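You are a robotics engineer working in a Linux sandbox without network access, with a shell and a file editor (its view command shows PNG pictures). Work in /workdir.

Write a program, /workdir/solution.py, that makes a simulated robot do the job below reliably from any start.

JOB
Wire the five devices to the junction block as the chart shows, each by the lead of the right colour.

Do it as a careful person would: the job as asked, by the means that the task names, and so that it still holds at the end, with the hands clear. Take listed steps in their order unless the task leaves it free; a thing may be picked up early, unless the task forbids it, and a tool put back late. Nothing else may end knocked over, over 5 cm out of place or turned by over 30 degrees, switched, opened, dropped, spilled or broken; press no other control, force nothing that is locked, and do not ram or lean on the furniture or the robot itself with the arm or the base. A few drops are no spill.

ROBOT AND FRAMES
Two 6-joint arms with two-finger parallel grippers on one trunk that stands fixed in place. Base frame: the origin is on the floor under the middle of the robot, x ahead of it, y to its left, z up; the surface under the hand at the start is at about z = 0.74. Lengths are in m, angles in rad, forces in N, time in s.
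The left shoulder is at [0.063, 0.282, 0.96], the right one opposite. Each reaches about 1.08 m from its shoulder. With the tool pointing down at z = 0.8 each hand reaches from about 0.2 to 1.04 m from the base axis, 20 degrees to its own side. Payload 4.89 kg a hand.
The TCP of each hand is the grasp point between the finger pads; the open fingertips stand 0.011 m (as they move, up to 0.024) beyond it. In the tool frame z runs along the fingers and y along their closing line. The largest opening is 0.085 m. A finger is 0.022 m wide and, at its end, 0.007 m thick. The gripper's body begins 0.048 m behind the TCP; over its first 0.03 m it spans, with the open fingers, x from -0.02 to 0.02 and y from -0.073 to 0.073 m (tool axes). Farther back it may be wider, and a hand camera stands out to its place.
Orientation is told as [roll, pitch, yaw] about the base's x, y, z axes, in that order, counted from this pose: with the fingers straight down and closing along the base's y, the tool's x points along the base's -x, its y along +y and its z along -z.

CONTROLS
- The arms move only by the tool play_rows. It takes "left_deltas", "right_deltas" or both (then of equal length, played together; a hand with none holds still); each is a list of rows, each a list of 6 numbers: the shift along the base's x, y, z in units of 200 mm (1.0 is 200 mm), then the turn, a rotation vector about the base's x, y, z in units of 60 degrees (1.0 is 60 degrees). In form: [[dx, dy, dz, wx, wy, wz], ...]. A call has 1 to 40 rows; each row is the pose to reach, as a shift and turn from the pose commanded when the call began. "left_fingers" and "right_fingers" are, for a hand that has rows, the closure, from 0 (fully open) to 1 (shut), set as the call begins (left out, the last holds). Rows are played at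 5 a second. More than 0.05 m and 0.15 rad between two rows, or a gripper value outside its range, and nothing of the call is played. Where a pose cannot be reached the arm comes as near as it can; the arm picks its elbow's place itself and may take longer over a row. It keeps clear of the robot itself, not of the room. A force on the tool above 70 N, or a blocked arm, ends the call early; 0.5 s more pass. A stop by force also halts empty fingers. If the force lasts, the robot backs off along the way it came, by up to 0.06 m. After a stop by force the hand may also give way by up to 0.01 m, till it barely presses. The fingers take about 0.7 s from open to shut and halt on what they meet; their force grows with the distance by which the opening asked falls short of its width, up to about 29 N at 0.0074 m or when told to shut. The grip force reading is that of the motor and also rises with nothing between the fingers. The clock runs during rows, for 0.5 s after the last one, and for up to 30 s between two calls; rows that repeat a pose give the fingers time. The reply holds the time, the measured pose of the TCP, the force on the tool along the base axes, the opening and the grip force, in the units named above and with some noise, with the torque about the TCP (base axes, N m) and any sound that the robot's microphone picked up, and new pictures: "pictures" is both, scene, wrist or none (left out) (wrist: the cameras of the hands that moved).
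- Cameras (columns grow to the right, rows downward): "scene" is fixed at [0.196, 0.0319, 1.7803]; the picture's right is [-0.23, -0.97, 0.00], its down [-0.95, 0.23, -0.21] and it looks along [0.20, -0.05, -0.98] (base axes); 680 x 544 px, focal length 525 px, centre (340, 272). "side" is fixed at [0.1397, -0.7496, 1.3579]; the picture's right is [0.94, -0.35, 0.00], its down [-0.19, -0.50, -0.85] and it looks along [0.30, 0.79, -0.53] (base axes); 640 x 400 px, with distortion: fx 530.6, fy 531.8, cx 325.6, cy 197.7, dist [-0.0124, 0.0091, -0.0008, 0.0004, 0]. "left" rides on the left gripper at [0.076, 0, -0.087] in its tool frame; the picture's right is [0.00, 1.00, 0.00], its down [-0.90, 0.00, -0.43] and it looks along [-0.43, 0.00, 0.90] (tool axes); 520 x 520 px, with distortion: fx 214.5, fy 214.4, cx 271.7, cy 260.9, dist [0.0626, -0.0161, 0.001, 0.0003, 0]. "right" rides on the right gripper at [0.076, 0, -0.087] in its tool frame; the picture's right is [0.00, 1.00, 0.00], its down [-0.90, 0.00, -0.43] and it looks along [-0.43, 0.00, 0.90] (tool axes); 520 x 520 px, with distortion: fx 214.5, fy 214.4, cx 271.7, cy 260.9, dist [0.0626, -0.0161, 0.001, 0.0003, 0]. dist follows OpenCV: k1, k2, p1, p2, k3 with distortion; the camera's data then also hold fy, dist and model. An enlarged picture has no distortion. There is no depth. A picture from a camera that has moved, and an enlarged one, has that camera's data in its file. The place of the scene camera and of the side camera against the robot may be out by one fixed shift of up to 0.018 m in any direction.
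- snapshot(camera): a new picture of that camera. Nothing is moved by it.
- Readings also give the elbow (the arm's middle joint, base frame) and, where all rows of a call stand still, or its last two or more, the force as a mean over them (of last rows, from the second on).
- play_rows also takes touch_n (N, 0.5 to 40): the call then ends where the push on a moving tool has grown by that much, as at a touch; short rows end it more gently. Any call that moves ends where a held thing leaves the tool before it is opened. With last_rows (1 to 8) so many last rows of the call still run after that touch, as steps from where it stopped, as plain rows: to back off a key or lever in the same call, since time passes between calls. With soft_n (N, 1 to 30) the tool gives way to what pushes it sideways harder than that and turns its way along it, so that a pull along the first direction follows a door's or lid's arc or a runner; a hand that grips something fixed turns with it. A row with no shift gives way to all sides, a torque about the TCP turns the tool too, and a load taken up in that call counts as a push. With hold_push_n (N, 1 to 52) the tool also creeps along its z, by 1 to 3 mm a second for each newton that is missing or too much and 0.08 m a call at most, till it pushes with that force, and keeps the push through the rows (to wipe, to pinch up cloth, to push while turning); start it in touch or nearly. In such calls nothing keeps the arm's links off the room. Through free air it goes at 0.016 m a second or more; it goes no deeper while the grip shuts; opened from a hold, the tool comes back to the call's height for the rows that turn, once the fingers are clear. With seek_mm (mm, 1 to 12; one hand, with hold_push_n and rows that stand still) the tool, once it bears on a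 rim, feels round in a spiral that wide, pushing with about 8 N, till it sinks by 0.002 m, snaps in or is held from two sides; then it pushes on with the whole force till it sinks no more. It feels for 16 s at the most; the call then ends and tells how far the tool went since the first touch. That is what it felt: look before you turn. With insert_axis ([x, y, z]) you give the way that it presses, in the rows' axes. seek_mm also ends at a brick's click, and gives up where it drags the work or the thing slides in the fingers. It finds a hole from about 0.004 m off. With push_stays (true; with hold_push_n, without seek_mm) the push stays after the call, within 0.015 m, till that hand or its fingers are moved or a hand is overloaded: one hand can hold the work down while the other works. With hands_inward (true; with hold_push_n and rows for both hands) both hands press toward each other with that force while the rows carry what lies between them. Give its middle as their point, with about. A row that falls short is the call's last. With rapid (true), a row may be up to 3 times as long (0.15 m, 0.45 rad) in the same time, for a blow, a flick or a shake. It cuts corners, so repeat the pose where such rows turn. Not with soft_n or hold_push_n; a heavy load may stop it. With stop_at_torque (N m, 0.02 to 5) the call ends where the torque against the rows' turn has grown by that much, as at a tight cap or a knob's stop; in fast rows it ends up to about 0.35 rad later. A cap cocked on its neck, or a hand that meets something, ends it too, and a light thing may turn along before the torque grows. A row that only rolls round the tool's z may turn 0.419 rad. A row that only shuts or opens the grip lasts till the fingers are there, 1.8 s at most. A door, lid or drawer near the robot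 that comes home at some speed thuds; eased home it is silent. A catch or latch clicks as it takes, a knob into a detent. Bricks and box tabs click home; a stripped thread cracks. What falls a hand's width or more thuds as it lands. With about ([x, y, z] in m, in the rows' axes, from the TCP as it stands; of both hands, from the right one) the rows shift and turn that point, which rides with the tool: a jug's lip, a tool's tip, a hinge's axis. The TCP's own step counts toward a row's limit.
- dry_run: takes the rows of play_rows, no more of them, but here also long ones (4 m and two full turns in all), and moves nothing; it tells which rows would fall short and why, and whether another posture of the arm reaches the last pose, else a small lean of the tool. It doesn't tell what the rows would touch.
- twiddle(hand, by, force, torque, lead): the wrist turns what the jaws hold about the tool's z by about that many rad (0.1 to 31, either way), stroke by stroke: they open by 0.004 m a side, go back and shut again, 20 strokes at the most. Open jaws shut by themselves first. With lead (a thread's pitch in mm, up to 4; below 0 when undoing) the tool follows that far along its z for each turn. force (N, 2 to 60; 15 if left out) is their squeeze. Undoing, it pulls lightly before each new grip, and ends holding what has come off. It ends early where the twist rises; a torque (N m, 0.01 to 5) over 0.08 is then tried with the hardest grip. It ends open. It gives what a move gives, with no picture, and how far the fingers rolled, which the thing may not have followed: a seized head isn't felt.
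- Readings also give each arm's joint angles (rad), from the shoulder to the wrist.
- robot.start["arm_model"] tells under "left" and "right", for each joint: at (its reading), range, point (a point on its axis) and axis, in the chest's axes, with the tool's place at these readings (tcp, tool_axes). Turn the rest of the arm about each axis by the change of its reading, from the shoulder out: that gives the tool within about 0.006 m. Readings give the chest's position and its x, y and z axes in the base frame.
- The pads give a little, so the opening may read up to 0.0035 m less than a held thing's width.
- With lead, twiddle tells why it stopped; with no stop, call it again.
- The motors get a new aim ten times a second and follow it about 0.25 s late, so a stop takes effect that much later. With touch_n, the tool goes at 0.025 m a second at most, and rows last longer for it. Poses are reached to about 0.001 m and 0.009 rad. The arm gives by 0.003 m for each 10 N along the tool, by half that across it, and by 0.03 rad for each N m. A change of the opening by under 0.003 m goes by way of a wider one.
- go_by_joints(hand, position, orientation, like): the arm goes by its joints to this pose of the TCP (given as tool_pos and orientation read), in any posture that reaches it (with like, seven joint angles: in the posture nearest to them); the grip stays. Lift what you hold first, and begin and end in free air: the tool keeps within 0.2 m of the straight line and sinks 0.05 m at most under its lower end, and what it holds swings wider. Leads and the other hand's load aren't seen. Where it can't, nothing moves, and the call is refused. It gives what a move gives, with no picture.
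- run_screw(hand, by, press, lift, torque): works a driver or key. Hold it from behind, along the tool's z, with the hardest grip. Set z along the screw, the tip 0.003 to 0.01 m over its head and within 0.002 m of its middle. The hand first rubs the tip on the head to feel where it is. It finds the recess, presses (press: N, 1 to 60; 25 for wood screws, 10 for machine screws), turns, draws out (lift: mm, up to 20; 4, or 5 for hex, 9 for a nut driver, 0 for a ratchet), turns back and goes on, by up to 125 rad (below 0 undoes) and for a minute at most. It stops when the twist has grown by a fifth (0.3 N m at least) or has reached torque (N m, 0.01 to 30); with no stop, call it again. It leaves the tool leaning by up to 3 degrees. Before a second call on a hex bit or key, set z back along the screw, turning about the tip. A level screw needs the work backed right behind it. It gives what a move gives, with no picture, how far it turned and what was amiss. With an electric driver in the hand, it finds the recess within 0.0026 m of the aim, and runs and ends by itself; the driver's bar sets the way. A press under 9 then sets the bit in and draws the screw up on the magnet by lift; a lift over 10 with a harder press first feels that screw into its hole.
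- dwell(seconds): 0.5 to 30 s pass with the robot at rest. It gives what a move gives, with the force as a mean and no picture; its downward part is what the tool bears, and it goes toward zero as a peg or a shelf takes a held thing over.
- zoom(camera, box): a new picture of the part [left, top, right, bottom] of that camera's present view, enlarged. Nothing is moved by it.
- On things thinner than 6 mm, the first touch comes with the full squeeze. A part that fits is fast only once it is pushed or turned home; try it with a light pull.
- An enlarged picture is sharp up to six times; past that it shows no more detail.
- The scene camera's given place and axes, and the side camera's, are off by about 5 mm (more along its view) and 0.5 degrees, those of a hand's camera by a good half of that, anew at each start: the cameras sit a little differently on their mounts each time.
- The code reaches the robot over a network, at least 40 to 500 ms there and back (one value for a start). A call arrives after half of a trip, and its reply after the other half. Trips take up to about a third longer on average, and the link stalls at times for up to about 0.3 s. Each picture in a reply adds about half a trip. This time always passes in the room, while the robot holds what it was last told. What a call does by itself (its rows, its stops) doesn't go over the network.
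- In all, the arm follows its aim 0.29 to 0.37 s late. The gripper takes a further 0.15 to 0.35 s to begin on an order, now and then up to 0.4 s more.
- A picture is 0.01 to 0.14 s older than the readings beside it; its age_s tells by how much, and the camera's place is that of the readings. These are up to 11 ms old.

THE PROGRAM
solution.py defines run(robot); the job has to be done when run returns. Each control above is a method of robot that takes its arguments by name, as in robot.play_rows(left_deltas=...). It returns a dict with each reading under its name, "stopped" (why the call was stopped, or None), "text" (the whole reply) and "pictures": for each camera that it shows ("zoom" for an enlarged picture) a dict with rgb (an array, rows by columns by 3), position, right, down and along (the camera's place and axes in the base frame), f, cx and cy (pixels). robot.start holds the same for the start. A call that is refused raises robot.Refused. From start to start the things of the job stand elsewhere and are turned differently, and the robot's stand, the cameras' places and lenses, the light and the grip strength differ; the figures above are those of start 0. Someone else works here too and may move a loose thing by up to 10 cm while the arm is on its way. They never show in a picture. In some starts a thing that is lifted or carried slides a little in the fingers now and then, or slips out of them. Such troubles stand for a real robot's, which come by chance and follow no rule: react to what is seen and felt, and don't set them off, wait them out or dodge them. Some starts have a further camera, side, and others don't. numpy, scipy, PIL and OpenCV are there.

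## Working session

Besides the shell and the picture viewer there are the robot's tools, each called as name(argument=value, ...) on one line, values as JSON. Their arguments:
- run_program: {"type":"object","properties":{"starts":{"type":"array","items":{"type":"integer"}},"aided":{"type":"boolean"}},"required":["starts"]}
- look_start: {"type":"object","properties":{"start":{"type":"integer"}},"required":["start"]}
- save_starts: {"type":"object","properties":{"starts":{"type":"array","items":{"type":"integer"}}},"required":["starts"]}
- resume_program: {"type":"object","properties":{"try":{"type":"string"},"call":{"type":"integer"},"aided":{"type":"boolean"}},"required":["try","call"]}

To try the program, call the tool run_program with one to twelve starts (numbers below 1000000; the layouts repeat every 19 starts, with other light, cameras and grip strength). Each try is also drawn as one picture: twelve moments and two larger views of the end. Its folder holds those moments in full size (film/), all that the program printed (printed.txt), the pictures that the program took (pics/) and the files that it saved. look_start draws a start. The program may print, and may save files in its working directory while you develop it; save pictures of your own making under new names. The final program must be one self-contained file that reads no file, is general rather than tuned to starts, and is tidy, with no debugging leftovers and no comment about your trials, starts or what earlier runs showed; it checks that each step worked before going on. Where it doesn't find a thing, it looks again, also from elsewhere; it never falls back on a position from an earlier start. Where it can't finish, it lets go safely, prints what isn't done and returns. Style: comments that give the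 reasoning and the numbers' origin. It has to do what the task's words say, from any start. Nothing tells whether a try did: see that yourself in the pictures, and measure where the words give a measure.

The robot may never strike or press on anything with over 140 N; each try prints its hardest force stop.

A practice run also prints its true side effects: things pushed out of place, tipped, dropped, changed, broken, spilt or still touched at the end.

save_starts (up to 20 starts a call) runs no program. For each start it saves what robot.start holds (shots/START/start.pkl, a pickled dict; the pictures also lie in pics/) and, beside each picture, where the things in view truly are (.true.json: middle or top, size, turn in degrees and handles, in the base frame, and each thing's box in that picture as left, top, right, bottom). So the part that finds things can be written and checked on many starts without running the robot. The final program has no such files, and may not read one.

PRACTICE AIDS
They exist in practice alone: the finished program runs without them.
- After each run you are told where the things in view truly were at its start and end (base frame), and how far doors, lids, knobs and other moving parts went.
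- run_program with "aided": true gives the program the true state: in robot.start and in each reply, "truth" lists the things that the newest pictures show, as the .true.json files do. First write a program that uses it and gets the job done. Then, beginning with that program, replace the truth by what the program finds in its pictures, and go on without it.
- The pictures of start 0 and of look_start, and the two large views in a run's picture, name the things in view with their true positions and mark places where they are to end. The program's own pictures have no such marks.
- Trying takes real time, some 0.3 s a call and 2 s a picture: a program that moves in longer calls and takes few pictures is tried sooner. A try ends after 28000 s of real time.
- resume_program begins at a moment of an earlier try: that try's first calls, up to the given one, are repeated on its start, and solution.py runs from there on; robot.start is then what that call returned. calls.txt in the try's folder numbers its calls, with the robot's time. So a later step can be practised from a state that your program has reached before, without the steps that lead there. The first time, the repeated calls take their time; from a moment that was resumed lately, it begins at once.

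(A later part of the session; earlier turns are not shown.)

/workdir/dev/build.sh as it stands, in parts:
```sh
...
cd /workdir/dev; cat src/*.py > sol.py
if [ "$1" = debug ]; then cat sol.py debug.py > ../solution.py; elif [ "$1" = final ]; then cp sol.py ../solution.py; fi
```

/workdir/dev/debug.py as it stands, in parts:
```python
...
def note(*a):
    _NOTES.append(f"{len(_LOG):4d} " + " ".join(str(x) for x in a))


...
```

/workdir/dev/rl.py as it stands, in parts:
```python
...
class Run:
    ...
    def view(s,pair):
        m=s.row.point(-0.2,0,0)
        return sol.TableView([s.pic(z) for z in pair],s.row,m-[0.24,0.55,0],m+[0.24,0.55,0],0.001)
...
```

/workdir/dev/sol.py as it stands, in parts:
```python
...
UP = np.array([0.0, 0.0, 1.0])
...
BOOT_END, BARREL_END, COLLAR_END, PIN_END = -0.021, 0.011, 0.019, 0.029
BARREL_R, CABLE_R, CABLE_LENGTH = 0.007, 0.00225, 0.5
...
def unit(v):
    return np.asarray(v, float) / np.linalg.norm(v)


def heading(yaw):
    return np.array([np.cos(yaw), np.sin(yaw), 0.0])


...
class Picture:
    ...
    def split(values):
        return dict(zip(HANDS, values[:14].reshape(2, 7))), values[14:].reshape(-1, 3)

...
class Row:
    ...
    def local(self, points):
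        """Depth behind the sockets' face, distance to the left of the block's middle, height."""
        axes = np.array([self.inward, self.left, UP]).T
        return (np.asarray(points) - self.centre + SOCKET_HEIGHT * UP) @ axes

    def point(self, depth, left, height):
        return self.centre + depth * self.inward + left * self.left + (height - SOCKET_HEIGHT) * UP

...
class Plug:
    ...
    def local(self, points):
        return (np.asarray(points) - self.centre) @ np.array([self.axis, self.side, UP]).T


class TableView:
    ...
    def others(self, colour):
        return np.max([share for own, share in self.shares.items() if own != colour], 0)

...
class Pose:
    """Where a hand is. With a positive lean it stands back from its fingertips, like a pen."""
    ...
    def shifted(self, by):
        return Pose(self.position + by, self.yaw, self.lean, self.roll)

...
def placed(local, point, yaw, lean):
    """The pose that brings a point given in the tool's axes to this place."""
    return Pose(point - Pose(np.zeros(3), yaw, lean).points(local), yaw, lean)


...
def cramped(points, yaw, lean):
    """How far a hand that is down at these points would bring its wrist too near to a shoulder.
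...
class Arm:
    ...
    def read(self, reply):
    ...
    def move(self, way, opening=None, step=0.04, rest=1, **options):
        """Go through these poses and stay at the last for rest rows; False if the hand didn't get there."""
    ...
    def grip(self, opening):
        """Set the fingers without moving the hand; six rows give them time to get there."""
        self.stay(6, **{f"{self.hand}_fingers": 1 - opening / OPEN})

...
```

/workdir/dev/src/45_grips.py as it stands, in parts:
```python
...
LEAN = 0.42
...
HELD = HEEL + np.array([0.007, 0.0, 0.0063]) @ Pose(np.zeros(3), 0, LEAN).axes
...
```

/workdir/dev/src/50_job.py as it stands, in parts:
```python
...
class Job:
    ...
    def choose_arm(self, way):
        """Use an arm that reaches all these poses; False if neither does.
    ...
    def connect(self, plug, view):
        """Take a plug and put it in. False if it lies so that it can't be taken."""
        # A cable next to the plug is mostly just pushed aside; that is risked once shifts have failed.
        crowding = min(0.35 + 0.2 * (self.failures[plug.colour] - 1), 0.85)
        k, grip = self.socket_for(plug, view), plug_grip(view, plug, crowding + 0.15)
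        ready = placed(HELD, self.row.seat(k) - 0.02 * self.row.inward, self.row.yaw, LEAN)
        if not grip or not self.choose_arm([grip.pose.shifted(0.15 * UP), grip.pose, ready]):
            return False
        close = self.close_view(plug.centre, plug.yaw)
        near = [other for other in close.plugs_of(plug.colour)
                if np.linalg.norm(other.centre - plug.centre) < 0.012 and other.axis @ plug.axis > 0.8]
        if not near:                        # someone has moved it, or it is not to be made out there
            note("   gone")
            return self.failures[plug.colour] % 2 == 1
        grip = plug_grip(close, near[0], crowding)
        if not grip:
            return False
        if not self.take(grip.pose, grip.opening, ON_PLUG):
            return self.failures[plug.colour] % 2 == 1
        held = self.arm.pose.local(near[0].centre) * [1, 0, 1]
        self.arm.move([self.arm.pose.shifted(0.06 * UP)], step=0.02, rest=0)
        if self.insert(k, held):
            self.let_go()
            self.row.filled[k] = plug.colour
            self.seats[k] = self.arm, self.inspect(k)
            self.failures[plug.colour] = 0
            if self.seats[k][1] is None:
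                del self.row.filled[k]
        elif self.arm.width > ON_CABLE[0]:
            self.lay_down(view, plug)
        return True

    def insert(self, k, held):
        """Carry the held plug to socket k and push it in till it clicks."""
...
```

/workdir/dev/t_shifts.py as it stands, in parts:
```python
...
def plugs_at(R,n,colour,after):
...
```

```bash
cd /workdir/dev && cat > t_first.py <<'EOF'
from rl import *
import re
exec(open('t_shifts.py').read().split('for d in sorted')[0].split('import re')[1])
rows=[]
for d in sorted(sum((glob.glob('../runs/'+a+'_*') for a in sys.argv[1:]),[])):
    try: R=Run(d.split('/')[-1]);lines=open(d+'/notes.txt').read().split('\n')
    except Exception: continue
    seen=set()
    for j,l in enumerate(lines):
        if 'ROUND' in l: colour=l.split()[3]
        m=re.search(r' plug \[(.*)\] (\S+) score',l)
        if m: pos=np.array(m.group(1).split(),float);yaw=float(m.group(2))
        m=re.search(r' to (\d+) held',l)
        if m and colour not in seen:
            seen.add(colour);k=int(m.group(1));n=int(l.split()[0])
            P0=plugs_at(R,n,colour,0);P1=plugs_at(R,n,colour,1);P1=P1[P1[:,2]<0.77]
            P0=[p for p in P0 if np.linalg.norm(p[:2]-pos[:2])>0.01]
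            if not P0: continue
            S=R.sockets[k];o=P0[0]-S;f=pos-S
            side=np.cross(sol.heading(yaw),P0[0]-pos)[2]
            extra=0
            for x in lines[j+1:]:
                if 'ROUND' in x:
                    c=x.split()[3]
                    if c==colour: extra+=1
                if ' held ' in x and c==colour: break
            res=(P1[0]-S).round(2) if len(P1) else None
            rows.append((np.hypot(*o[:2]),f"{d[-2:]} {colour[0]} k={k:2d} first {f[:2].round(2)} yaw {yaw:5.2f} other side {side:6.3f} dist {np.hypot(*o[:2]):.2f} -> {res[:2] if res is not None and res[2]>-0.05 else 'HANG/unseen'} extra {extra-1}"))
for _,r in sorted(rows): print(r)
EOF
python3 t_first.py 015 017
```

```text
58 y k= 4 first [-0.12 -0.  ] yaw -1.55 other side  0.108 dist 0.01 -> [-0.01 -0.  ] extra 34
59 w k= 8 first [-0.09  0.01] yaw  1.68 other side -0.043 dist 0.05 -> [-0.03  0.05] extra 17
68 y k= 4 first [-0.08 -0.01] yaw -1.61 other side  0.035 dist 0.05 -> [-0.05 -0.05] extra 4
49 y k= 4 first [-0.08 -0.01] yaw -1.61 other side  0.033 dist 0.05 -> [-0.02 -0.06] extra 1
48 y k= 4 first [-0.1   0.03] yaw -1.63 other side  0.044 dist 0.06 -> [-0.05 -0.09] extra 0
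70 w k= 8 first [-0.08 -0.05] yaw  1.33 other side -0.044 dist 0.07 -> [-0.02 -0.04] extra 2
51 w k= 8 first [-0.08 -0.06] yaw  1.28 other side -0.045 dist 0.07 -> [-0.02 -0.04] extra 1
72 y k= 4 first [-0.11 -0.03] yaw -1.90 other side  0.045 dist 0.08 -> [-0.08 -0.07] extra 0
69 y k= 4 first [-0.1   0.06] yaw -1.97 other side  0.041 dist 0.08 -> [-0.02  0.02] extra 1
53 y k= 4 first [-0.11 -0.03] yaw -1.90 other side  0.045 dist 0.08 -> [-0.09 -0.1 ] extra 0
43 w k= 8 first [-0.13 -0.06] yaw  1.54 other side -0.123 dist 0.09 -> [-0.01 -0.08] extra 1
51 y k= 4 first [-0.09 -0.06] yaw -1.76 other side  0.044 dist 0.09 -> [-0.05 -0.08] extra 1
70 y k= 4 first [-0.09 -0.06] yaw -1.75 other side  0.043 dist 0.09 -> [-0.03 -0.08] extra 2
43 g k= 5 first [-0.06  0.06] yaw -0.86 other side -0.054 dist 0.11 -> [-0.02  0.02] extra 1
57 b k= 7 first [-0.08 -0.04] yaw  1.26 other side  0.046 dist 0.12 -> [-0.21  0.08] extra 0
45 y k= 4 first [-0.09  0.13] yaw -1.81 other side  0.045 dist 0.13 -> [-0.01  0.09] extra 2
61 w k= 8 first [-0.13 -0.12] yaw  2.00 other side -0.043 dist 0.13 -> [-0.02 -0.05] extra 0
42 w k= 8 first [-0.13 -0.12] yaw  2.00 other side -0.043 dist 0.13 -> [-0.02 -0.06] extra 1
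52 g k= 5 first [-0.11  0.04] yaw -0.90 other side -0.049 dist 0.14 -> [-0.15 -0.11] extra 1
63 w k= 8 first [-0.1  -0.12] yaw  1.42 other side -0.044 dist 0.14 -> [-0.   -0.11] extra 1
55 y k= 4 first [-0.21  0.23] yaw -2.66 other side  0.162 dist 0.14 -> [-0.01  0.17] extra 1
43 y k= 4 first [-0.16 -0.07] yaw -1.74 other side  0.039 dist 0.15 -> [-0.13 -0.11] extra 1
48 g k= 5 first [-0.11 -0.03] yaw -1.18 other side -0.043 dist 0.15 -> [-0.18 -0.13] extra 1
68 w k= 8 first [-0.13 -0.14] yaw  1.58 other side -0.044 dist 0.16 -> [-0.03 -0.15] extra 2
49 w k=12 first [-0.09  0.11] yaw  1.66 other side  0.043 dist 0.18 -> [-0.1   0.13] extra 0
55 g k= 5 first [-0.1   0.11] yaw -0.64 other side -0.054 dist 0.18 -> [-0.16  0.06] extra 1
54 w k=12 first [-0.1   0.14] yaw  2.00 other side  0.044 dist 0.19 -> [-0.15  0.1 ] extra 3
51 b k= 7 first [-0.14 -0.02] yaw  1.41 other side  0.053 dist 0.19 -> [-0.19 -0.02] extra 1
54 g k= 5 first [-0.13 -0.07] yaw -1.47 other side -0.058 dist 0.20 -> [-0.13 -0.09] extra 1
60 g k= 5 first [-0.16  0.02] yaw -1.14 other side -0.047 dist 0.20 -> [-0.2  -0.02] extra 2
60 w k=12 first [-0.1   0.17] yaw  1.92 other side  0.042 dist 0.21 -> [-0.17  0.16] extra 0
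72 g k= 5 first [-0.16 -0.04] yaw -0.86 other side -0.054 dist 0.21 -> [-0.07 -0.09] extra 7
45 b k= 7 first [-0.14 -0.02] yaw  1.84 other side  0.076 dist 0.21 -> [-0.22 -0.04] extra 0
65 b k= 7 first [-0.15 -0.14] yaw  1.44 other side  0.055 dist 0.22 -> [-0.31  0.08] extra 0
59 g k= 5 first [-0.12  0.12] yaw -1.07 other side -0.096 dist 0.22 -> [-0.2   0.08] extra 0
53 g k= 5 first [-0.19  0.07] yaw -0.87 other side -0.042 dist 0.22 -> [-0.25 -0.11] extra 0
75 y k= 0 first [-0.05 -0.18] yaw -1.10 other side -0.044 dist 0.22 -> [-0.1  -0.14] extra 0
65 r k= 9 first [-0.27  0.04] yaw -1.85 other side  0.048 dist 0.22 -> [-0.17  0.06] extra 1
69 b k= 7 first [-0.17 -0.01] yaw  1.25 other side  0.055 dist 0.22 -> [-0.24  0.05] extra 0
75 w k=12 first [-0.11  0.17] yaw  1.75 other side  0.037 dist 0.23 -> [-0.28  0.19] extra 0
51 g k= 5 first [-0.16  0.11] yaw -1.51 other side -0.044 dist 0.23 -> [-0.28 -0.14] extra 0
48 w k=12 first [-0.05  0.18] yaw  1.15 other side  0.048 dist 0.23 -> [-0.06  0.18] extra 0
69 g k= 5 first [-0.17  0.16] yaw -0.90 other side -0.041 dist 0.23 -> [-0.28  0.  ] extra 4
55 w k=12 first [-0.07  0.15] yaw  1.32 other side  0.094 dist 0.24 -> [-0.15  0.17] extra 0
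68 g k= 5 first [-0.17  0.13] yaw -0.75 other side -0.080 dist 0.24 -> [-0.2  -0.09] extra 0
65 w k=12 first [-0.09  0.2 ] yaw  1.80 other side  0.098 dist 0.24 -> [-0.18  0.14] extra 0
58 b k= 7 first [-0.14  0.  ] yaw  1.26 other side  0.107 dist 0.25 -> [-0.24  0.07] extra 0
58 g k= 5 first [-0.18  0.09] yaw -1.33 other side -0.021 dist 0.25 -> [-0.23  0.07] extra 0
65 g k= 5 first [-0.17  0.05] yaw -2.01 other side -0.075 dist 0.25 -> [-0.26  0.06] extra 0
42 g k= 5 first [-0.2   0.08] yaw -1.64 other side -0.041 dist 0.25 -> [-0.3   0.05] extra 0
58 w k=12 first [-0.07  0.2 ] yaw  0.94 other side  0.045 dist 0.25 -> [-0.11  0.21] extra 0
63 b k= 7 first [-0.18 -0.14] yaw  1.28 other side  0.026 dist 0.25 -> [-0.34 -0.02] extra 0
69 w k=12 first [-0.1   0.16] yaw  0.81 other side  0.068 dist 0.26 -> [-0.13  0.22] extra 0
72 b k= 7 first [-0.17 -0.15] yaw  1.21 other side  0.068 dist 0.26 -> [-0.33  0.06] extra 0
61 g k= 5 first [-0.2   0.08] yaw -1.67 other side -0.051 dist 0.26 -> [-0.34 -0.07] extra 0
61 b k= 7 first [-0.22  0.01] yaw  1.03 other side  0.044 dist 0.26 -> [-0.35  0.09] extra 2
75 b k= 1 first [-0.11 -0.27] yaw  1.93 other side -0.044 dist 0.26 -> [-0.02 -0.13] extra 1
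45 w k=12 first [-0.13  0.21] yaw  1.88 other side  0.048 dist 0.27 -> [-0.14  0.15] extra 0
54 b k= 7 first [-0.21 -0.08] yaw  2.03 other side  0.039 dist 0.27 -> [-0.34 -0.04] extra 0
48 r k= 9 first [-0.3   0.14] yaw -1.42 other side  0.044 dist 0.27 -> [-0.18  0.05] extra 0
68 r k= 2 first [-0.11 -0.2 ] yaw -1.52 other side -0.063 dist 0.27 -> [-0.04 -0.35] extra 0
45 g k= 5 first [-0.18  0.09] yaw -1.54 other side -0.087 dist 0.27 -> [-0.27  0.06] extra 1
57 g k= 5 first [-0.24  0.03] yaw -2.11 other side -0.043 dist 0.28 -> [-0.28  0.04] extra 2
68 b k= 7 first [-0.22 -0.07] yaw  1.50 other side  0.060 dist 0.28 -> [-0.34  0.05] extra 0
57 y k= 0 first [-0.08 -0.25] yaw -1.58 other side -0.059 dist 0.28 -> [-0.14 -0.24] extra 0
54 r k= 2 first [-0.23  0.  ] yaw -1.52 other side -0.057 dist 0.29 -> [-0.34 -0.13] extra 0
52 r k= 2 first [-0.17 -0.17] yaw -1.48 other side -0.055 dist 0.29 -> [-0.11 -0.21] extra 0
47 b k= 7 first [-0.17 -0.19] yaw  1.96 other side  0.043 dist 0.29 -> [-0.2  -0.11] extra 0
42 y k= 0 first [-0.1  -0.26] yaw -1.59 other side -0.045 dist 0.29 -> [-0.14 -0.11] extra 0
59 y k= 0 first [-0.06 -0.25] yaw -1.13 other side -0.042 dist 0.29 -> [-0.01 -0.38] extra 1
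59 b k= 7 first [-0.16 -0.21] yaw  1.38 other side  0.074 dist 0.29 -> HANG/unseen extra 13
47 r k= 2 first [-0.26 -0.02] yaw -1.07 other side -0.034 dist 0.30 -> [-0.25 -0.2 ] extra 2
60 r k= 2 first [-0.26 -0.04] yaw -1.19 other side -0.037 dist 0.30 -> [-0.33 -0.13] extra 0
72 r k= 2 first [-0.16  0.02] yaw -1.16 other side -0.139 dist 0.30 -> [-0.33 -0.05] extra 0
61 y k= 0 first [-0.1  -0.26] yaw -1.59 other side -0.040 dist 0.30 -> [-0.14 -0.3 ] extra 0
49 r k= 2 first [-0.17 -0.23] yaw -1.82 other side -0.039 dist 0.30 -> [-0.15 -0.12] extra 0
75 g k= 5 first [-0.25 -0.07] yaw -1.59 other side -0.043 dist 0.30 -> [-0.29 -0.1 ] extra 0
43 r k= 2 first [-0.27 -0.03] yaw -1.88 other side -0.033 dist 0.30 -> [-0.34 -0.08] extra 0
55 r k= 2 first [-0.21 -0.13] yaw -1.50 other side -0.068 dist 0.31 -> [-0.31 -0.16] extra 0
52 w k=12 first [-0.06  0.28] yaw  1.58 other side  0.078 dist 0.31 -> [-0.16  0.25] extra 1
47 w k=12 first [-0.15  0.22] yaw  1.18 other side  0.043 dist 0.31 -> [-0.21  0.25] extra 0
55 b k= 1 first [-0.12 -0.32] yaw  2.15 other side -0.043 dist 0.31 -> [-0.01 -0.23] extra 1
53 w k=12 first [-0.14  0.25] yaw  1.50 other side  0.042 dist 0.32 -> [-0.15  0.09] extra 0
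72 w k=12 first [-0.14  0.25] yaw  1.51 other side  0.044 dist 0.32 -> [-0.13  0.15] extra 0
70 r k= 2 first [-0.26 -0.07] yaw -1.10 other side -0.044 dist 0.32 -> HANG/unseen extra 17
60 b k= 7 first [-0.2  -0.03] yaw  1.47 other side  0.117 dist 0.32 -> [-0.33 -0.04] extra 0
47 y k= 0 first [-0.06 -0.3 ] yaw -1.23 other side -0.045 dist 0.33 -> [-0.12 -0.24] extra 0
69 r k= 2 first [-0.12 -0.15] yaw -0.86 other side -0.143 dist 0.33 -> [-0.24 -0.22] extra 1
59 r k= 2 first [-0.28 -0.08] yaw -1.40 other side -0.043 dist 0.33 -> [-0.34 -0.16] extra 1
58 r k= 2 first [-0.26 -0.13] yaw -1.47 other side -0.055 dist 0.34 -> [-0.19 -0.2 ] extra 0
63 r k= 2 first [-0.27 -0.13] yaw -1.10 other side -0.044 dist 0.34 -> [-0.34 -0.21] extra 0
54 y k= 0 first [-0.03 -0.28] yaw -0.42 other side -0.068 dist 0.34 -> [-0.09 -0.3 ] extra 1
70 b k= 7 first [-0.18  0.  ] yaw  1.31 other side  0.165 dist 0.35 -> [-0.35  0.04] extra 0
48 b k= 7 first [-0.25  0.01] yaw  2.30 other side  0.106 dist 0.35 -> [-0.35 -0.03] extra 1
63 y k= 0 first [-0.09 -0.3 ] yaw -1.10 other side -0.046 dist 0.35 -> [-0.12 -0.31] extra 0
49 g k=11 first [-0.24  0.31] yaw -1.24 other side  0.062 dist 0.36 -> [-0.11  0.35] extra 0
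53 r k= 2 first [-0.26 -0.1 ] yaw -1.47 other side -0.091 dist 0.36 -> HANG/unseen extra 6
61 r k= 2 first [-0.16 -0.13] yaw -0.92 other side -0.100 dist 0.36 -> HANG/unseen extra 36
52 y k= 0 first [-0.1  -0.32] yaw -1.11 other side -0.045 dist 0.37 -> [-0.11 -0.27] extra 0
45 r k= 2 first [-0.27 -0.23] yaw -1.93 other side -0.053 dist 0.37 -> [-0.28 -0.15] extra 0
52 b k= 1 first [-0.26 -0.35] yaw  1.26 other side -0.078 dist 0.39 -> [-0.14 -0.33] extra 0
57 r k= 2 first [-0.21 -0.25] yaw -1.69 other side -0.110 dist 0.39 -> [-0.29 -0.19] extra 0
60 y k= 0 first [-0.08 -0.36] yaw -1.43 other side -0.045 dist 0.39 -> [-0.11 -0.26] extra 0
43 b k= 1 first [-0.26 -0.34] yaw  1.53 other side -0.105 dist 0.40 -> [-0.15 -0.4 ] extra 0
65 y k= 0 first [-0.08 -0.36] yaw -1.24 other side -0.046 dist 0.40 -> [-0.11 -0.36] extra 0
70 g k=11 first [-0.22  0.39] yaw -1.52 other side  0.059 dist 0.42 -> [-0.08  0.35] extra 1
57 w k=12 first [-0.18  0.34] yaw  1.81 other side  0.004 dist 0.42 -> [-0.19  0.34] extra 0
63 g k=11 first [-0.2   0.38] yaw -1.24 other side  0.043 dist 0.42 -> [-0.12  0.37] extra 1
75 r k= 2 first [-0.22 -0.24] yaw -0.39 other side -0.019 dist 0.43 -> HANG/unseen extra 31
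47 g k=11 first [-0.19  0.23] yaw -1.11 other side  0.252 dist 0.45 -> [-0.07  0.36] extra 0
53 b k= 1 first [-0.23 -0.42] yaw  1.50 other side -0.039 dist 0.47 -> [-0.2  -0.44] extra 1
```

```bash
cd /workdir/dev && cp -r src src_v4 && python3 - <<'EOF'
def sub(f,*pairs):
    s=open(f).read()
    for a,b in pairs:
        assert s.count(a)==1,(f,a,s.count(a))
        s=s.replace(a,b)
    open(f,'w').write(s)

s=open('src/45_grips.py').read()
s+='''

def laying_ways(view, colour, k, other):
    """Ways to bring the upper plug of a hanging lead before socket k, the best first.

    The lower plug touches down on a clear spot toward the other socket. From there the hand goes
    sideways and then to the row, sinking as fast as it goes, so that the lead comes to lie in a V.
    """
    row = view.row
    anchor = row.point(BOOT_END - COLLAR_END, row.local(row.sockets[k])[1], CABLE_R)
    side = np.sign((row.sockets[other] - anchor) @ row.left)
    spots, costs = view.spots(view.others(colour))
    aside = side * (spots - anchor) @ row.left
    costs = costs + 1.5 * np.abs(aside - 0.3) + 10 * cramped(spots, 1.3 * side, LEAN)
    for farthest in (0.4, 0.28, 0.2):
        spot = spots[np.argmin(np.where(aside < farthest, costs, np.inf))]
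        half = (spot - anchor) / 2
        bend = anchor + half + side * np.cross(UP, unit(half)) * np.sqrt((CABLE_LENGTH / 2) ** 2 - half @ half)
        points = spot + (CABLE_LENGTH + 0.07) * UP, spot + CABLE_LENGTH * UP, bend + CABLE_LENGTH / 2 * UP
        note("   lay out", spot, bend)
        yield [placed(HELD, point + 0.05 * row.inward, row.yaw, LEAN) for point in points]
'''
open('src/45_grips.py','w').write(s)

sub('src/50_job.py',
('''        if not grip or not self.choose_arm([grip.pose.shifted(0.15 * UP), grip.pose, ready]):
            return False
''','''        if not grip:
            return False
        other = sum(self.wiring[plug.colour]) - k
        ways = [[]] if other in self.row.filled else laying_ways(view, plug.colour, k, other)
        way = next((way for way in ways
                    if self.choose_arm([grip.pose.shifted(0.15 * UP), grip.pose] + way + [ready])), None)
        if way is None:
            return False
'''),
('''        self.arm.move([self.arm.pose.shifted(0.06 * UP)], step=0.02, rest=0)
        if self.insert(k, held):
''','''        self.arm.move([self.arm.pose.shifted(0.06 * UP)], step=0.02, rest=0)
        if way:
            arm = self.arm
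            for z in (0.2, 0.35, 0.45, 0.57):
                ok = arm.move([Pose(np.append(arm.pose.position[:2], self.row.table + z), arm.pose.yaw, LEAN)], step=0.02, touch_n=4)
                note("   lifted", z, ok, arm.force, arm.width); snap(self)
            for pose in way:
                arm.move([pose], step=0.015)
                note("   laid", arm.pose.values, arm.force, arm.width); snap(self)
        if self.insert(k, held):
'''))
s=open('debug.py').read()
s+='''

def snap(job):
    r = job.arm.robot
    r.snapshot(camera="side" if "side" in r.start["pictures"] else "scene")
'''
open('debug.py','w').write(s)
EOF
./build.sh debug; for d in ../runs/017_*; do ls $d/pics/000_side.png 2>/dev/null; done
```

```text
../runs/017_start57/pics/000_side.png
../runs/017_start58/pics/000_side.png
../runs/017_start59/pics/000_side.png
../runs/017_start60/pics/000_side.png
../runs/017_start61/pics/000_side.png
../runs/017_start63/pics/000_side.png
../runs/017_start65/pics/000_side.png
../runs/017_start68/pics/000_side.png
../runs/017_start69/pics/000_side.png
../runs/017_start70/pics/000_side.png
../runs/017_start72/pics/000_side.png
../runs/017_start75/pics/000_side.png
```

```bash
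cd /workdir/dev; wc -l src/*.py debug.py; cat build.sh; cat src/10_head.py; cat src/40_arm.py
```

```text
   92 src/10_head.py
  183 src/20_row.py
  217 src/30_table.py
  113 src/32_chart.py
   71 src/35_close.py
  160 src/40_arm.py
  184 src/45_grips.py
  413 src/50_job.py
   77 debug.py
 1510 total
#!/bin/bash
# build.sh [debug]: joins the parts into solution.py
cd /workdir/dev; cat src/*.py > sol.py
if [ "$1" = debug ]; then cat sol.py debug.py > ../solution.py; elif [ "$1" = final ]; then cp sol.py ../solution.py; fi
"""Wire five devices to a junction block, each by the lead that the chart names."""
import cv2
import numpy as np
from scipy import ndimage
from scipy.optimize import least_squares, minimize
from scipy.spatial.transform import Rotation

HANDS = ("left", "right")
UP = np.array([0.0, 0.0, 1.0])
TABLE_Z = 0.74          # the task's figure; refined from the sockets' height

# A plug along its axis, from the middle of its coloured barrel (measured in enlarged pictures).
BOOT_END, BARREL_END, COLLAR_END, PIN_END = -0.021, 0.011, 0.019, 0.029
BARREL_R, CABLE_R, CABLE_LENGTH = 0.007, 0.00225, 0.5

# The sockets, measured the same way: a hole in a flat silver ring on an upright face.
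SOCKET_HEIGHT = 0.04
HOLE_R, RING_INNER_R, RING_OUTER_R = 0.003, 0.0098, 0.0126
PORTS, PORT_PITCH = 8, 0.033


def unit(v):
    return np.asarray(v, float) / np.linalg.norm(v)


def heading(yaw):
    return np.array([np.cos(yaw), np.sin(yaw), 0.0])


def wrap(angle):
    return (angle + np.pi) % (2 * np.pi) - np.pi


def grid(origin, across, down, width, height, res):
    """Points of a plane, one for each pixel of a picture of it."""
    u, v = np.meshgrid(np.arange(width) * res, np.arange(height) * res)
    return origin + u[..., None] * np.asarray(across) + v[..., None] * np.asarray(down)


def peaks(response, spacing, least):
    """Rows and columns of the local maxima above a level, the highest first."""
    top = (response == ndimage.maximum_filter(response, spacing)) & (response > least)
    found = np.argwhere(top)
    return found[np.argsort(-response[top])]


# ------------------------------------------------------------------ pictures

class Picture:
    """An enlarged picture (so without distortion) and its camera.

    mount holds the camera's errors: shift and turn in its own axes, and share of the focal length.
    """

    def __init__(self, data, mount=np.zeros(7)):
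        self.data = data
        self.rgb = np.asarray(data["rgb"], np.float32)
        self.centre = np.array([data["cx"], data["cy"]])
        self.place(mount)

    def place(self, mount):
        axes = np.array([self.data[key] for key in ("right", "down", "along")], float).T
        self.position = np.asarray(self.data["position"]) + axes @ mount[:3]
        self.axes = axes @ Rotation.from_rotvec(mount[3:6]).as_matrix()
        self.f = self.data["f"] * (1 + mount[6])

    def project(self, points):
        seen = (np.asarray(points) - self.position) @ self.axes
        depth = np.maximum(seen[..., 2:], 1e-3)
        return self.f * seen[..., :2] / depth + self.centre

    def holds(self, points, margin=0):
        pixels = self.project(points)
        size = np.array(self.rgb.shape[1::-1]) - 1
        return ((pixels >= margin) & (pixels <= size - margin)).all(-1)

    def sample(self, points, image=None):
        """The picture's values at an array (rows, columns, 3) of points."""
        pixels = self.project(points).astype(np.float32)
        return cv2.remap(self.rgb if image is None else image, pixels[..., 0], pixels[..., 1],
                         cv2.INTER_LINEAR, borderMode=cv2.BORDER_REPLICATE)

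    def onto_level(self, points, z):
        """Where these points appear on the level z."""
        rays = np.asarray(points) - self.position
        return self.position + rays * (z - self.position[2]) / rays[..., 2:]


def gradient(image, sigma):
    smooth = cv2.GaussianBlur(image, (0, 0), sigma)
    return cv2.Sobel(smooth, -1, 1, 0, scale=1 / 8), cv2.Sobel(smooth, -1, 0, 1, scale=1 / 8)


# ------------------------------------------------------------------ the arms

CAMERA = np.array([0.076, 0.0, -0.087])         # in the tool's axes, as the task gives them
CAMERA_AXES = np.array([[0.0, 1.0, 0.0], [-0.903, 0.0, -0.43], [-0.43, 0.0, 0.903]]).T
OPEN = 0.085


class Pose:
    """Where a hand is. With a positive lean it stands back from its fingertips, like a pen."""

    def __init__(self, position, yaw=0.0, lean=0.0, roll=0.0):
        self.position = np.array(position, float)
        self.yaw, self.lean, self.roll = yaw, lean, roll
        self.values = np.append(self.position, (yaw, lean, roll))
        self.turn = Rotation.from_euler("xyz", [roll, -lean, yaw])
        self.axes = self.turn.as_matrix() * [-1, 1, -1]

    def shifted(self, by):
        return Pose(self.position + by, self.yaw, self.lean, self.roll)

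    def raised_to(self, z):
        return self.shifted(max(z - self.position[2], 0) * UP)

    def points(self, local):
        return self.position + np.asarray(local) @ self.axes.T

    def local(self, points):
        return (np.asarray(points) - self.position) @ self.axes


def placed(local, point, yaw, lean):
    """The pose that brings a point given in the tool's axes to this place."""
    return Pose(point - Pose(np.zeros(3), yaw, lean).points(local), yaw, lean)


def viewpoint(target, distance, tilt, yaw, lean):
    """The pose from which the camera sees target at this distance and tilt from the vertical."""
    return placed(CAMERA, target - distance * (np.sin(tilt) * heading(yaw) - np.cos(tilt) * UP), yaw, lean)


def steps(way, step, turn):
    """Poses along a way from its first pose on, no farther apart than step and turn."""
    poses = []
    for start, end in zip(way, way[1:]):
        change = end.values - start.values
        count = max(np.linalg.norm(change[:3]) / step, np.linalg.norm(change[3:]) / turn, 1)
        poses += [Pose(values[:3], *values[3:])
                  for values in np.linspace(start.values, end.values, int(np.ceil(count)) + 1)[1:]]
    return poses


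def hand_outline(opening):
    """Points on the outside of a hand, in the tool's axes; its sizes are measured in pictures."""
    half = opening / 2
    # z, and there the half sizes in x and y: pads, fingers, knuckles, body, wrist
    sections = np.array([(0.024, 0.011, half + 0.007), (0.017, 0.011, half + 0.014),
                         (-0.005, 0.011, half + 0.014), (-0.02, 0.014, half + 0.033),
                         (-0.07, 0.02, max(0.068, half + 0.033)), (-0.105, 0.0375, 0.043),
                         (-0.2, 0.045, 0.045), (-0.26, 0.06, 0.06)])[::-1]
    z = np.union1d(sections[:, 0], np.arange(-0.26, 0.024, 0.015))
    x, y = (np.interp(z, sections[:, 0], sections[:, k]) for k in (1, 2))
    body = [np.c_[a * x, b * y, z] for a in (-1, 1) for b in (-1, -0.5, 0, 0.5, 1)]
    corners = np.array([(a, b, c) for a in (-1, 1) for b in (-1, 1) for c in (-1, 1)])
    camera = [0.081, 0, -0.1] + 0.017 * corners
    front_box = [-0.042, 0, -0.104] + corners * [0.013, 0.018, 0.019]
    return np.vstack(body + [camera, front_box])


def cramped(points, yaw, lean):
    """How far a hand that is down at these points would bring its wrist too near to a shoulder.

    The wrist is 0.26 m up the tool's axis; the wedge that it can't enter is mapped by dry runs.
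    """
    wrists = np.asarray(points) - 0.26 * np.sin(lean) * heading(yaw)
    return np.maximum(np.minimum(np.abs(wrists[..., 1]) + 0.02, 0.335) - wrists[..., 0], 0)


class Arm:
    """One arm with its hand and camera."""

    def __init__(self, robot, hand, sounds):
        self.robot, self.hand, self.sounds = robot, hand, sounds
        self.side = 1 if hand == "left" else -1
        self.lens = robot.start["pictures"][hand]
        self.mount = np.zeros(7)
        self.pose, self.aim = Pose(np.zeros(3)), np.zeros(3)
        self.read(robot.start)

    def call(self, control, **arguments):
        reply = getattr(self.robot, control)(**arguments)
        self.sounds.update(sound for sound in ("snap", "pop") if sound in str(reply.get("heard")))
        return reply

    def read(self, reply):
        roll, pitch, yaw = reply[f"{self.hand}_orientation"]
        yaw = self.pose.yaw + wrap(yaw - self.pose.yaw)     # the wrist can turn beyond a half turn
        self.pose = Pose(reply[f"{self.hand}_tool_pos"], yaw, -pitch, roll)
        self.force = np.array(reply[f"{self.hand}_wrist_force"])
        self.width = reply[f"{self.hand}_grip_width"]
        # Rows count from the aim of the last call. The hand misses that by 0.6 mm at random and
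        # gives way under load, so the aim is reckoned up, and drawn to the readings in free air.
        miss = self.pose.position - self.aim
        if reply["stopped"] or np.linalg.norm(miss) > 0.01:
            self.aim = self.pose.position
        elif np.linalg.norm(self.force) < 2:
            self.aim = self.aim + 0.25 * miss

    def rows(self, poses):
        rows = [np.append((pose.position - self.aim) / 0.2,
                          (pose.turn * self.pose.turn.inv()).as_rotvec() / (np.pi / 3)).tolist()
                for pose in poses]
        return {f"{self.hand}_deltas": rows}

    def reaches(self, way):
        poses = steps([self.pose] + way, 0.3, 0.8)
        return "fall short" not in self.call("dry_run", **self.rows(poses))["text"]

    def move(self, way, opening=None, step=0.04, rest=1, **options):
        """Go through these poses and stay at the last for rest rows; False if the hand didn't get there."""
        if opening is not None:
            options[f"{self.hand}_fingers"] = 1 - opening / OPEN
        poses = steps([self.pose.shifted(self.aim - self.pose.position)] + way, step, 0.13) + way[-1:] * rest
        for first in range(0, len(poses), 38):
            part = poses[first:first + 38]
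            reply = self.call("play_rows", **self.rows(part), **options)
            self.aim = part[-1].position
            self.read(reply)
            if (reply["stopped"] or np.linalg.norm(self.pose.position - part[-1].position) > 0.012
                    or (self.pose.turn * part[-1].turn.inv()).magnitude() > 0.05):
                note("      short", self.pose.values, part[-1].values) if not reply["stopped"] else 0
                return False
        return True

    def stay(self, rows, **options):
        self.read(self.call("play_rows", **{f"{self.hand}_deltas": [[0.0] * 6] * rows}, **options))

    def grip(self, opening):
        """Set the fingers without moving the hand; six rows give them time to get there."""
        self.stay(6, **{f"{self.hand}_fingers": 1 - opening / OPEN})

    def holds(self, widths):
        return widths[0] < self.width < widths[1]

    def relax(self):
        """Stop pushing. The arm gives by 0.3 mm for each newton, so its aim lies that far ahead."""
        if np.linalg.norm(self.force) > 3:
            self.aim = self.pose.position - 0.0003 * self.force
            self.move([self.pose])

    def zoom(self, left, top, size):
        left, top = np.clip(np.round([left, top]), 0, len(self.lens["rgb"]) - size).astype(int).tolist()
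        reply = self.call("zoom", camera=self.hand, box=[left, top, left + size, top + size])
        return Picture(reply["pictures"]["zoom"], self.mount)

    def look(self, target, size):
        """An enlarged picture of size by size pixels of the camera's view, round a point."""
        x, y, z = (self.pose.local(target) - CAMERA) @ CAMERA_AXES
        off = self.lens["f"] * np.array([x, y]) / z - size / 2
        return self.zoom(self.lens["cx"] + off[0], self.lens["cy"] + off[1], size)
```

```bash
cd /workdir/dev; cat src/45_grips.py
```

```text
# ------------------------------------------------------------------ where to take hold

HEEL = np.array([0.011, 0.0, 0.024])    # the fingertips' edge that is lowest when the hand leans back
FINGER = 0.007                          # a fingertip's thickness
# The openings that are read with a barrel and with a cable between the pads, which give a little.
ON_PLUG, ON_CABLE = (0.012, 0.0155), (0.0012, 0.007)
# With less lean the gripper's body meets the tall devices; with more, the pads hold too little.
LEAN = 0.42
# The middle of a held plug's barrel in the tool's axes: 7 mm ahead of the heel, 6.3 mm above it.
HELD = HEEL + np.array([0.007, 0.0, 0.0063]) @ Pose(np.zeros(3), 0, LEAN).axes


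class Grip:
    """A place for the open fingers on the table, on either side of something round.

    Each finger keeps the widest gap that leaves it clear of other leads. crowding tells how much
    of them is still under or between the fingers: 0 is nothing, 1 is all over.
    """

    def __init__(self, view, clutter, point, yaw, lean, radius):
        axis, side = heading(yaw), np.cross(UP, heading(yaw))
        point = np.array([point[0], point[1], view.row.table + CABLE_R])
        gaps, self.crowding = [], 0.0
        for sign in (1, -1):
            aside = radius + np.arange(0.002, 0.0145, 0.001)
            under = view.at(clutter, point + np.linspace(-0.011, 0.011, 12)[:, None, None] * axis
                            + sign * aside[:, None] * side).mean(0)
            costs = {gap: np.sort(under[aside < radius + gap + FINGER + 0.0015])[-3:].mean()
                     for gap in (0.0055, 0.0035, 0.002)}
            gaps.append(min(costs, key=lambda gap: costs[gap] - 10 * gap))
            self.crowding = max(self.crowding, costs[gaps[-1]])
        self.opening = 2 * radius + sum(gaps)
        heel = point - 0.007 * np.sign(lean) * axis + (gaps[0] - gaps[1]) / 2 * side
        heel[2] = view.row.table + 0.0007
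        self.pose = placed(HEEL * [np.sign(lean), 1, 1], heel, yaw, lean)
        self.room = view.row.clearance(self.pose.points(hand_outline(self.opening)))


def plug_grip(view, plug, most_crowding):
    """The grip on a plug's barrel; None if the row or another lead is in the way."""
    grip = Grip(view, view.clutter(plug.colour, plug), plug.centre, plug.yaw, LEAN, BARREL_R)
    covered = view.covered(plug.colour, plug.points(patch(np.arange(-0.018, 0.01, 0.001), (0,), BARREL_R)))
    note(f"   {plug.colour} plug", plug.centre, round(plug.yaw, 2), "score", round(plug.score, 2), "room", round(grip.room, 3), "crowding", round(grip.crowding, 2), "covered", covered.sum())
    return grip if grip.room > 0.004 and grip.crowding < most_crowding and covered.sum() < 3 else None


def cable_grip(view, clutter, point, yaw, turn, lean):
    """A pinch of a cable that runs along yaw, with the hand turned by turn against it."""
    return Grip(view, clutter, point, wrap(yaw + turn), lean, CABLE_R + 0.014 * abs(np.sin(turn)))


class FreeEnd:
    """The end of a lead that has to be laid elsewhere before its plug can be taken.

    points run along its cable from the free plug on, yaws are their headings toward it, and beyond
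    is the cable's length up to it. If that plug is not in sight (it may hang over the edge), the
    cable is traced from the other plug.
    """

    def __init__(self, view, colour, plug=None):
        self.view, self.row, self.colour, self.plug = view, view.row, colour, plug
        self.anchors = [self.row.seat(k) + BOOT_END * self.row.inward for k in self.row.holding(colour)]
        if plug:
            self.points, yaws = view.trace(colour, plug.points([BOOT_END, 0, 0]), plug.yaw + np.pi)
            self.yaws = yaws + np.pi
            self.beyond = 0.005 * np.arange(len(yaws))
        else:
            start = view.pictures[0].onto_level(self.anchors[0], self.row.table)
            points, yaws = view.trace(colour, start, self.row.yaw + np.pi)
            self.points, self.yaws = points[::-1], yaws[::-1]
            self.beyond = np.maximum(CABLE_LENGTH - 0.005 * np.arange(len(yaws))[::-1], 0)
        self.clutter = view.clutter(colour, plug, self.points[:30])
        self.spots, self.spot_costs = view.spots(self.clutter)

    def course(self):
        """The lead up to its bend at least. What is out of sight of that half runs straight on."""
        unseen = max(CABLE_LENGTH / 2 - self.beyond[-1], 0)
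        return np.vstack([self.plug.centre, self.points, self.points[-1] - unseen * heading(self.yaws[-1])])

    def retreat(self, i):
        """How far the lead must be drawn back to get the end beyond point i from under others."""
        if not self.plug:
            return 0.0
        along = np.arange(BOOT_END, BARREL_END, 0.001)
        points = np.vstack([self.plug.points(patch(along, (0,), BARREL_R)), self.points[:i]])
        from_tip = PIN_END - np.append(along, BOOT_END - self.beyond[:i])
        covered = from_tip[self.view.covered(self.colour, points)]
        return covered.max() + 0.005 if len(covered) and covered.max() < 0.08 else 0.0

    def landings(self, i):
        """Ways to lay the plug down when point i is held: (cost, swing, the point's top, its end).

        The cable is stiff and the table slippery, so what is beyond the pinch keeps its shape.
        """
        row, pinch = self.row, self.points[i]
        plug = self.plug or Plug(self.colour, pinch + (self.beyond[i] - BOOT_END) * heading(self.yaws[i]),
                                 self.yaws[i])
        length = np.linalg.norm((plug.centre - pinch)[:2])
        costs = self.spot_costs + 0.6 * np.abs(np.linalg.norm(self.spots - plug.centre, axis=1) - 0.06)
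        # The lead's other plug follows lengthwise like a trailer, so only a sideways step parts them.
        for other in self.view.plugs_of(self.colour):
            if other is not plug:
                apart = other.local(self.spots)[:, 1] * np.sign(other.local(plug.centre)[1])
                costs = costs + 8 * np.clip(0.045 - apart, 0, 0.05)
        options = []
        for swing in np.arange(-2.0, 2.1, 0.25):
            rotation = Rotation.from_euler("z", swing)
            toward = rotation.apply(plug.centre - pinch) * [1, 1, 0]
            ends = self.spots - toward
            # Lifted by about its length the end hangs free; it is laid out as the hand comes down.
            tops = ends + max(1 - 0.07 / length, 0) * toward + 0.8 * length * UP
            cost = costs + 0.06 * abs(swing) + 0.3 * max(abs(wrap(plug.yaw + swing - row.yaw)) - 1.5, 0)
            cost = cost + 10 * (cramped(self.spots, plug.yaw + swing, LEAN) + cramped(ends, 0, 0.05))
            for anchor in self.anchors:                 # 6 cm of slack are left toward the socket
                span = np.maximum(np.linalg.norm(ends - anchor, axis=1), np.linalg.norm(tops - anchor, axis=1))
                cost = cost + 20 * np.maximum(span - (CABLE_LENGTH - self.beyond[i] - 0.06), 0)
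            rest = [pinch] if self.anchors else self.course()   # a loose lead stays on the table
            depths = row.local(ends)[:, :1] + rotation.apply(np.subtract(rest, pinch)) @ row.inward
            cost = cost + 2 * (np.maximum(row.edge + 0.04 - depths.min(1), 0) + np.maximum(depths.max(1) + 0.06, 0))
            options += [(cost[n], swing, tops[n], ends[n]) for n in np.argsort(cost)[:3]]
        return sorted(options, key=lambda option: option[0])

    def shifts(self):
        """All the ways to pinch the cable and lay the end on a clear spot."""
        for i in range(5, min(len(self.points) - 3, 60), 3):
            if (self.row.local(self.points[i])[0] < self.row.edge + 0.02
                    or self.anchors and self.beyond[i] > CABLE_LENGTH - 0.12):
                continue
            landings = self.landings(i)
            for turn in (0, 0.6, -0.6, np.pi, np.pi + 0.6, np.pi - 0.6):
                shift = Shift(self, i, turn, landings)
                if shift.way:
                    yield shift


class Shift:
    """A pinch of a free end's cable, and the way on which the hand then lays it down."""

    def __init__(self, end, i, turn, landings):
        self.colour, self.point, self.yaw, self.turn = end.colour, end.points[i], end.yaws[i], turn
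        # A nearly upright hand pinches best, but near a shoulder it has to lean away from that.
        lean = -0.3 * np.sign(np.cos(self.yaw + turn)) if cramped(self.point, self.yaw + turn, 0.12) else 0.12
        self.grip = grip = cable_grip(end.view, end.clutter, self.point, self.yaw, turn, lean)
        self.way, pose = None, grip.pose
        if grip.room < 0.006:
            return
        back = max(end.retreat(i), 0.005)   # a lead that hangs over the edge is taut
        # The nearer the pinch is to the plug, the surer the outcome; but it must hold no other lead.
        self.cost = (1.5 * end.beyond[i] + grip.crowding + back + 0.1 * abs(np.sin(turn)) + 0.02 * abs(pose.yaw)
                     + 0.5 * abs(lean) + 10 * cramped(self.point, pose.yaw, lean))
        for cost, swing, top, landing in landings:
            # The pads have turned a cable that they met askew; that turn is taken back.
            yaw = pose.yaw + swing - wrap(2 * turn) / 2
            drawn = pose.shifted(0.004 * UP - back * heading(self.yaw))
            way = [drawn, drawn.shifted(0.016 * UP)]
            way += [placed(pose.local(self.point), point, yaw, pose.lean) for point in (top, landing + 0.006 * UP)]
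            if all(end.row.clearance(step.points(hand_outline(0.01))) > 0.005
                   for step in steps([pose] + way, 0.05, 0.3)):
                self.way, self.cost = way, self.cost + cost
                self.info = [round(float(x), 3) for x in (i, turn, lean, back, grip.crowding, cost, swing)]  # note(
                return


def laying_ways(view, colour, k, other):
    """Ways to bring the upper plug of a hanging lead before socket k, the best first.

    The lower plug touches down on a clear spot toward the other socket. From there the hand goes
    sideways and then to the row, sinking as fast as it goes, so that the lead comes to lie in a V.
    """
    row = view.row
    anchor = row.point(BOOT_END - COLLAR_END, row.local(row.sockets[k])[1], CABLE_R)
    side = np.sign((row.sockets[other] - anchor) @ row.left)
    spots, costs = view.spots(view.others(colour))
    aside = side * (spots - anchor) @ row.left
    costs = costs + 1.5 * np.abs(aside - 0.3) + 10 * cramped(spots, 1.3 * side, LEAN)
    for farthest in (0.4, 0.28, 0.2):
        spot = spots[np.argmin(np.where(aside < farthest, costs, np.inf))]
        half = (spot - anchor) / 2
        bend = anchor + half + side * np.cross(UP, unit(half)) * np.sqrt((CABLE_LENGTH / 2) ** 2 - half @ half)
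        points = spot + (CABLE_LENGTH + 0.07) * UP, spot + CABLE_LENGTH * UP, bend + CABLE_LENGTH / 2 * UP
        note("   lay out", spot, bend)
        yield [placed(HELD, point + 0.05 * row.inward, row.yaw, LEAN) for point in points]
```

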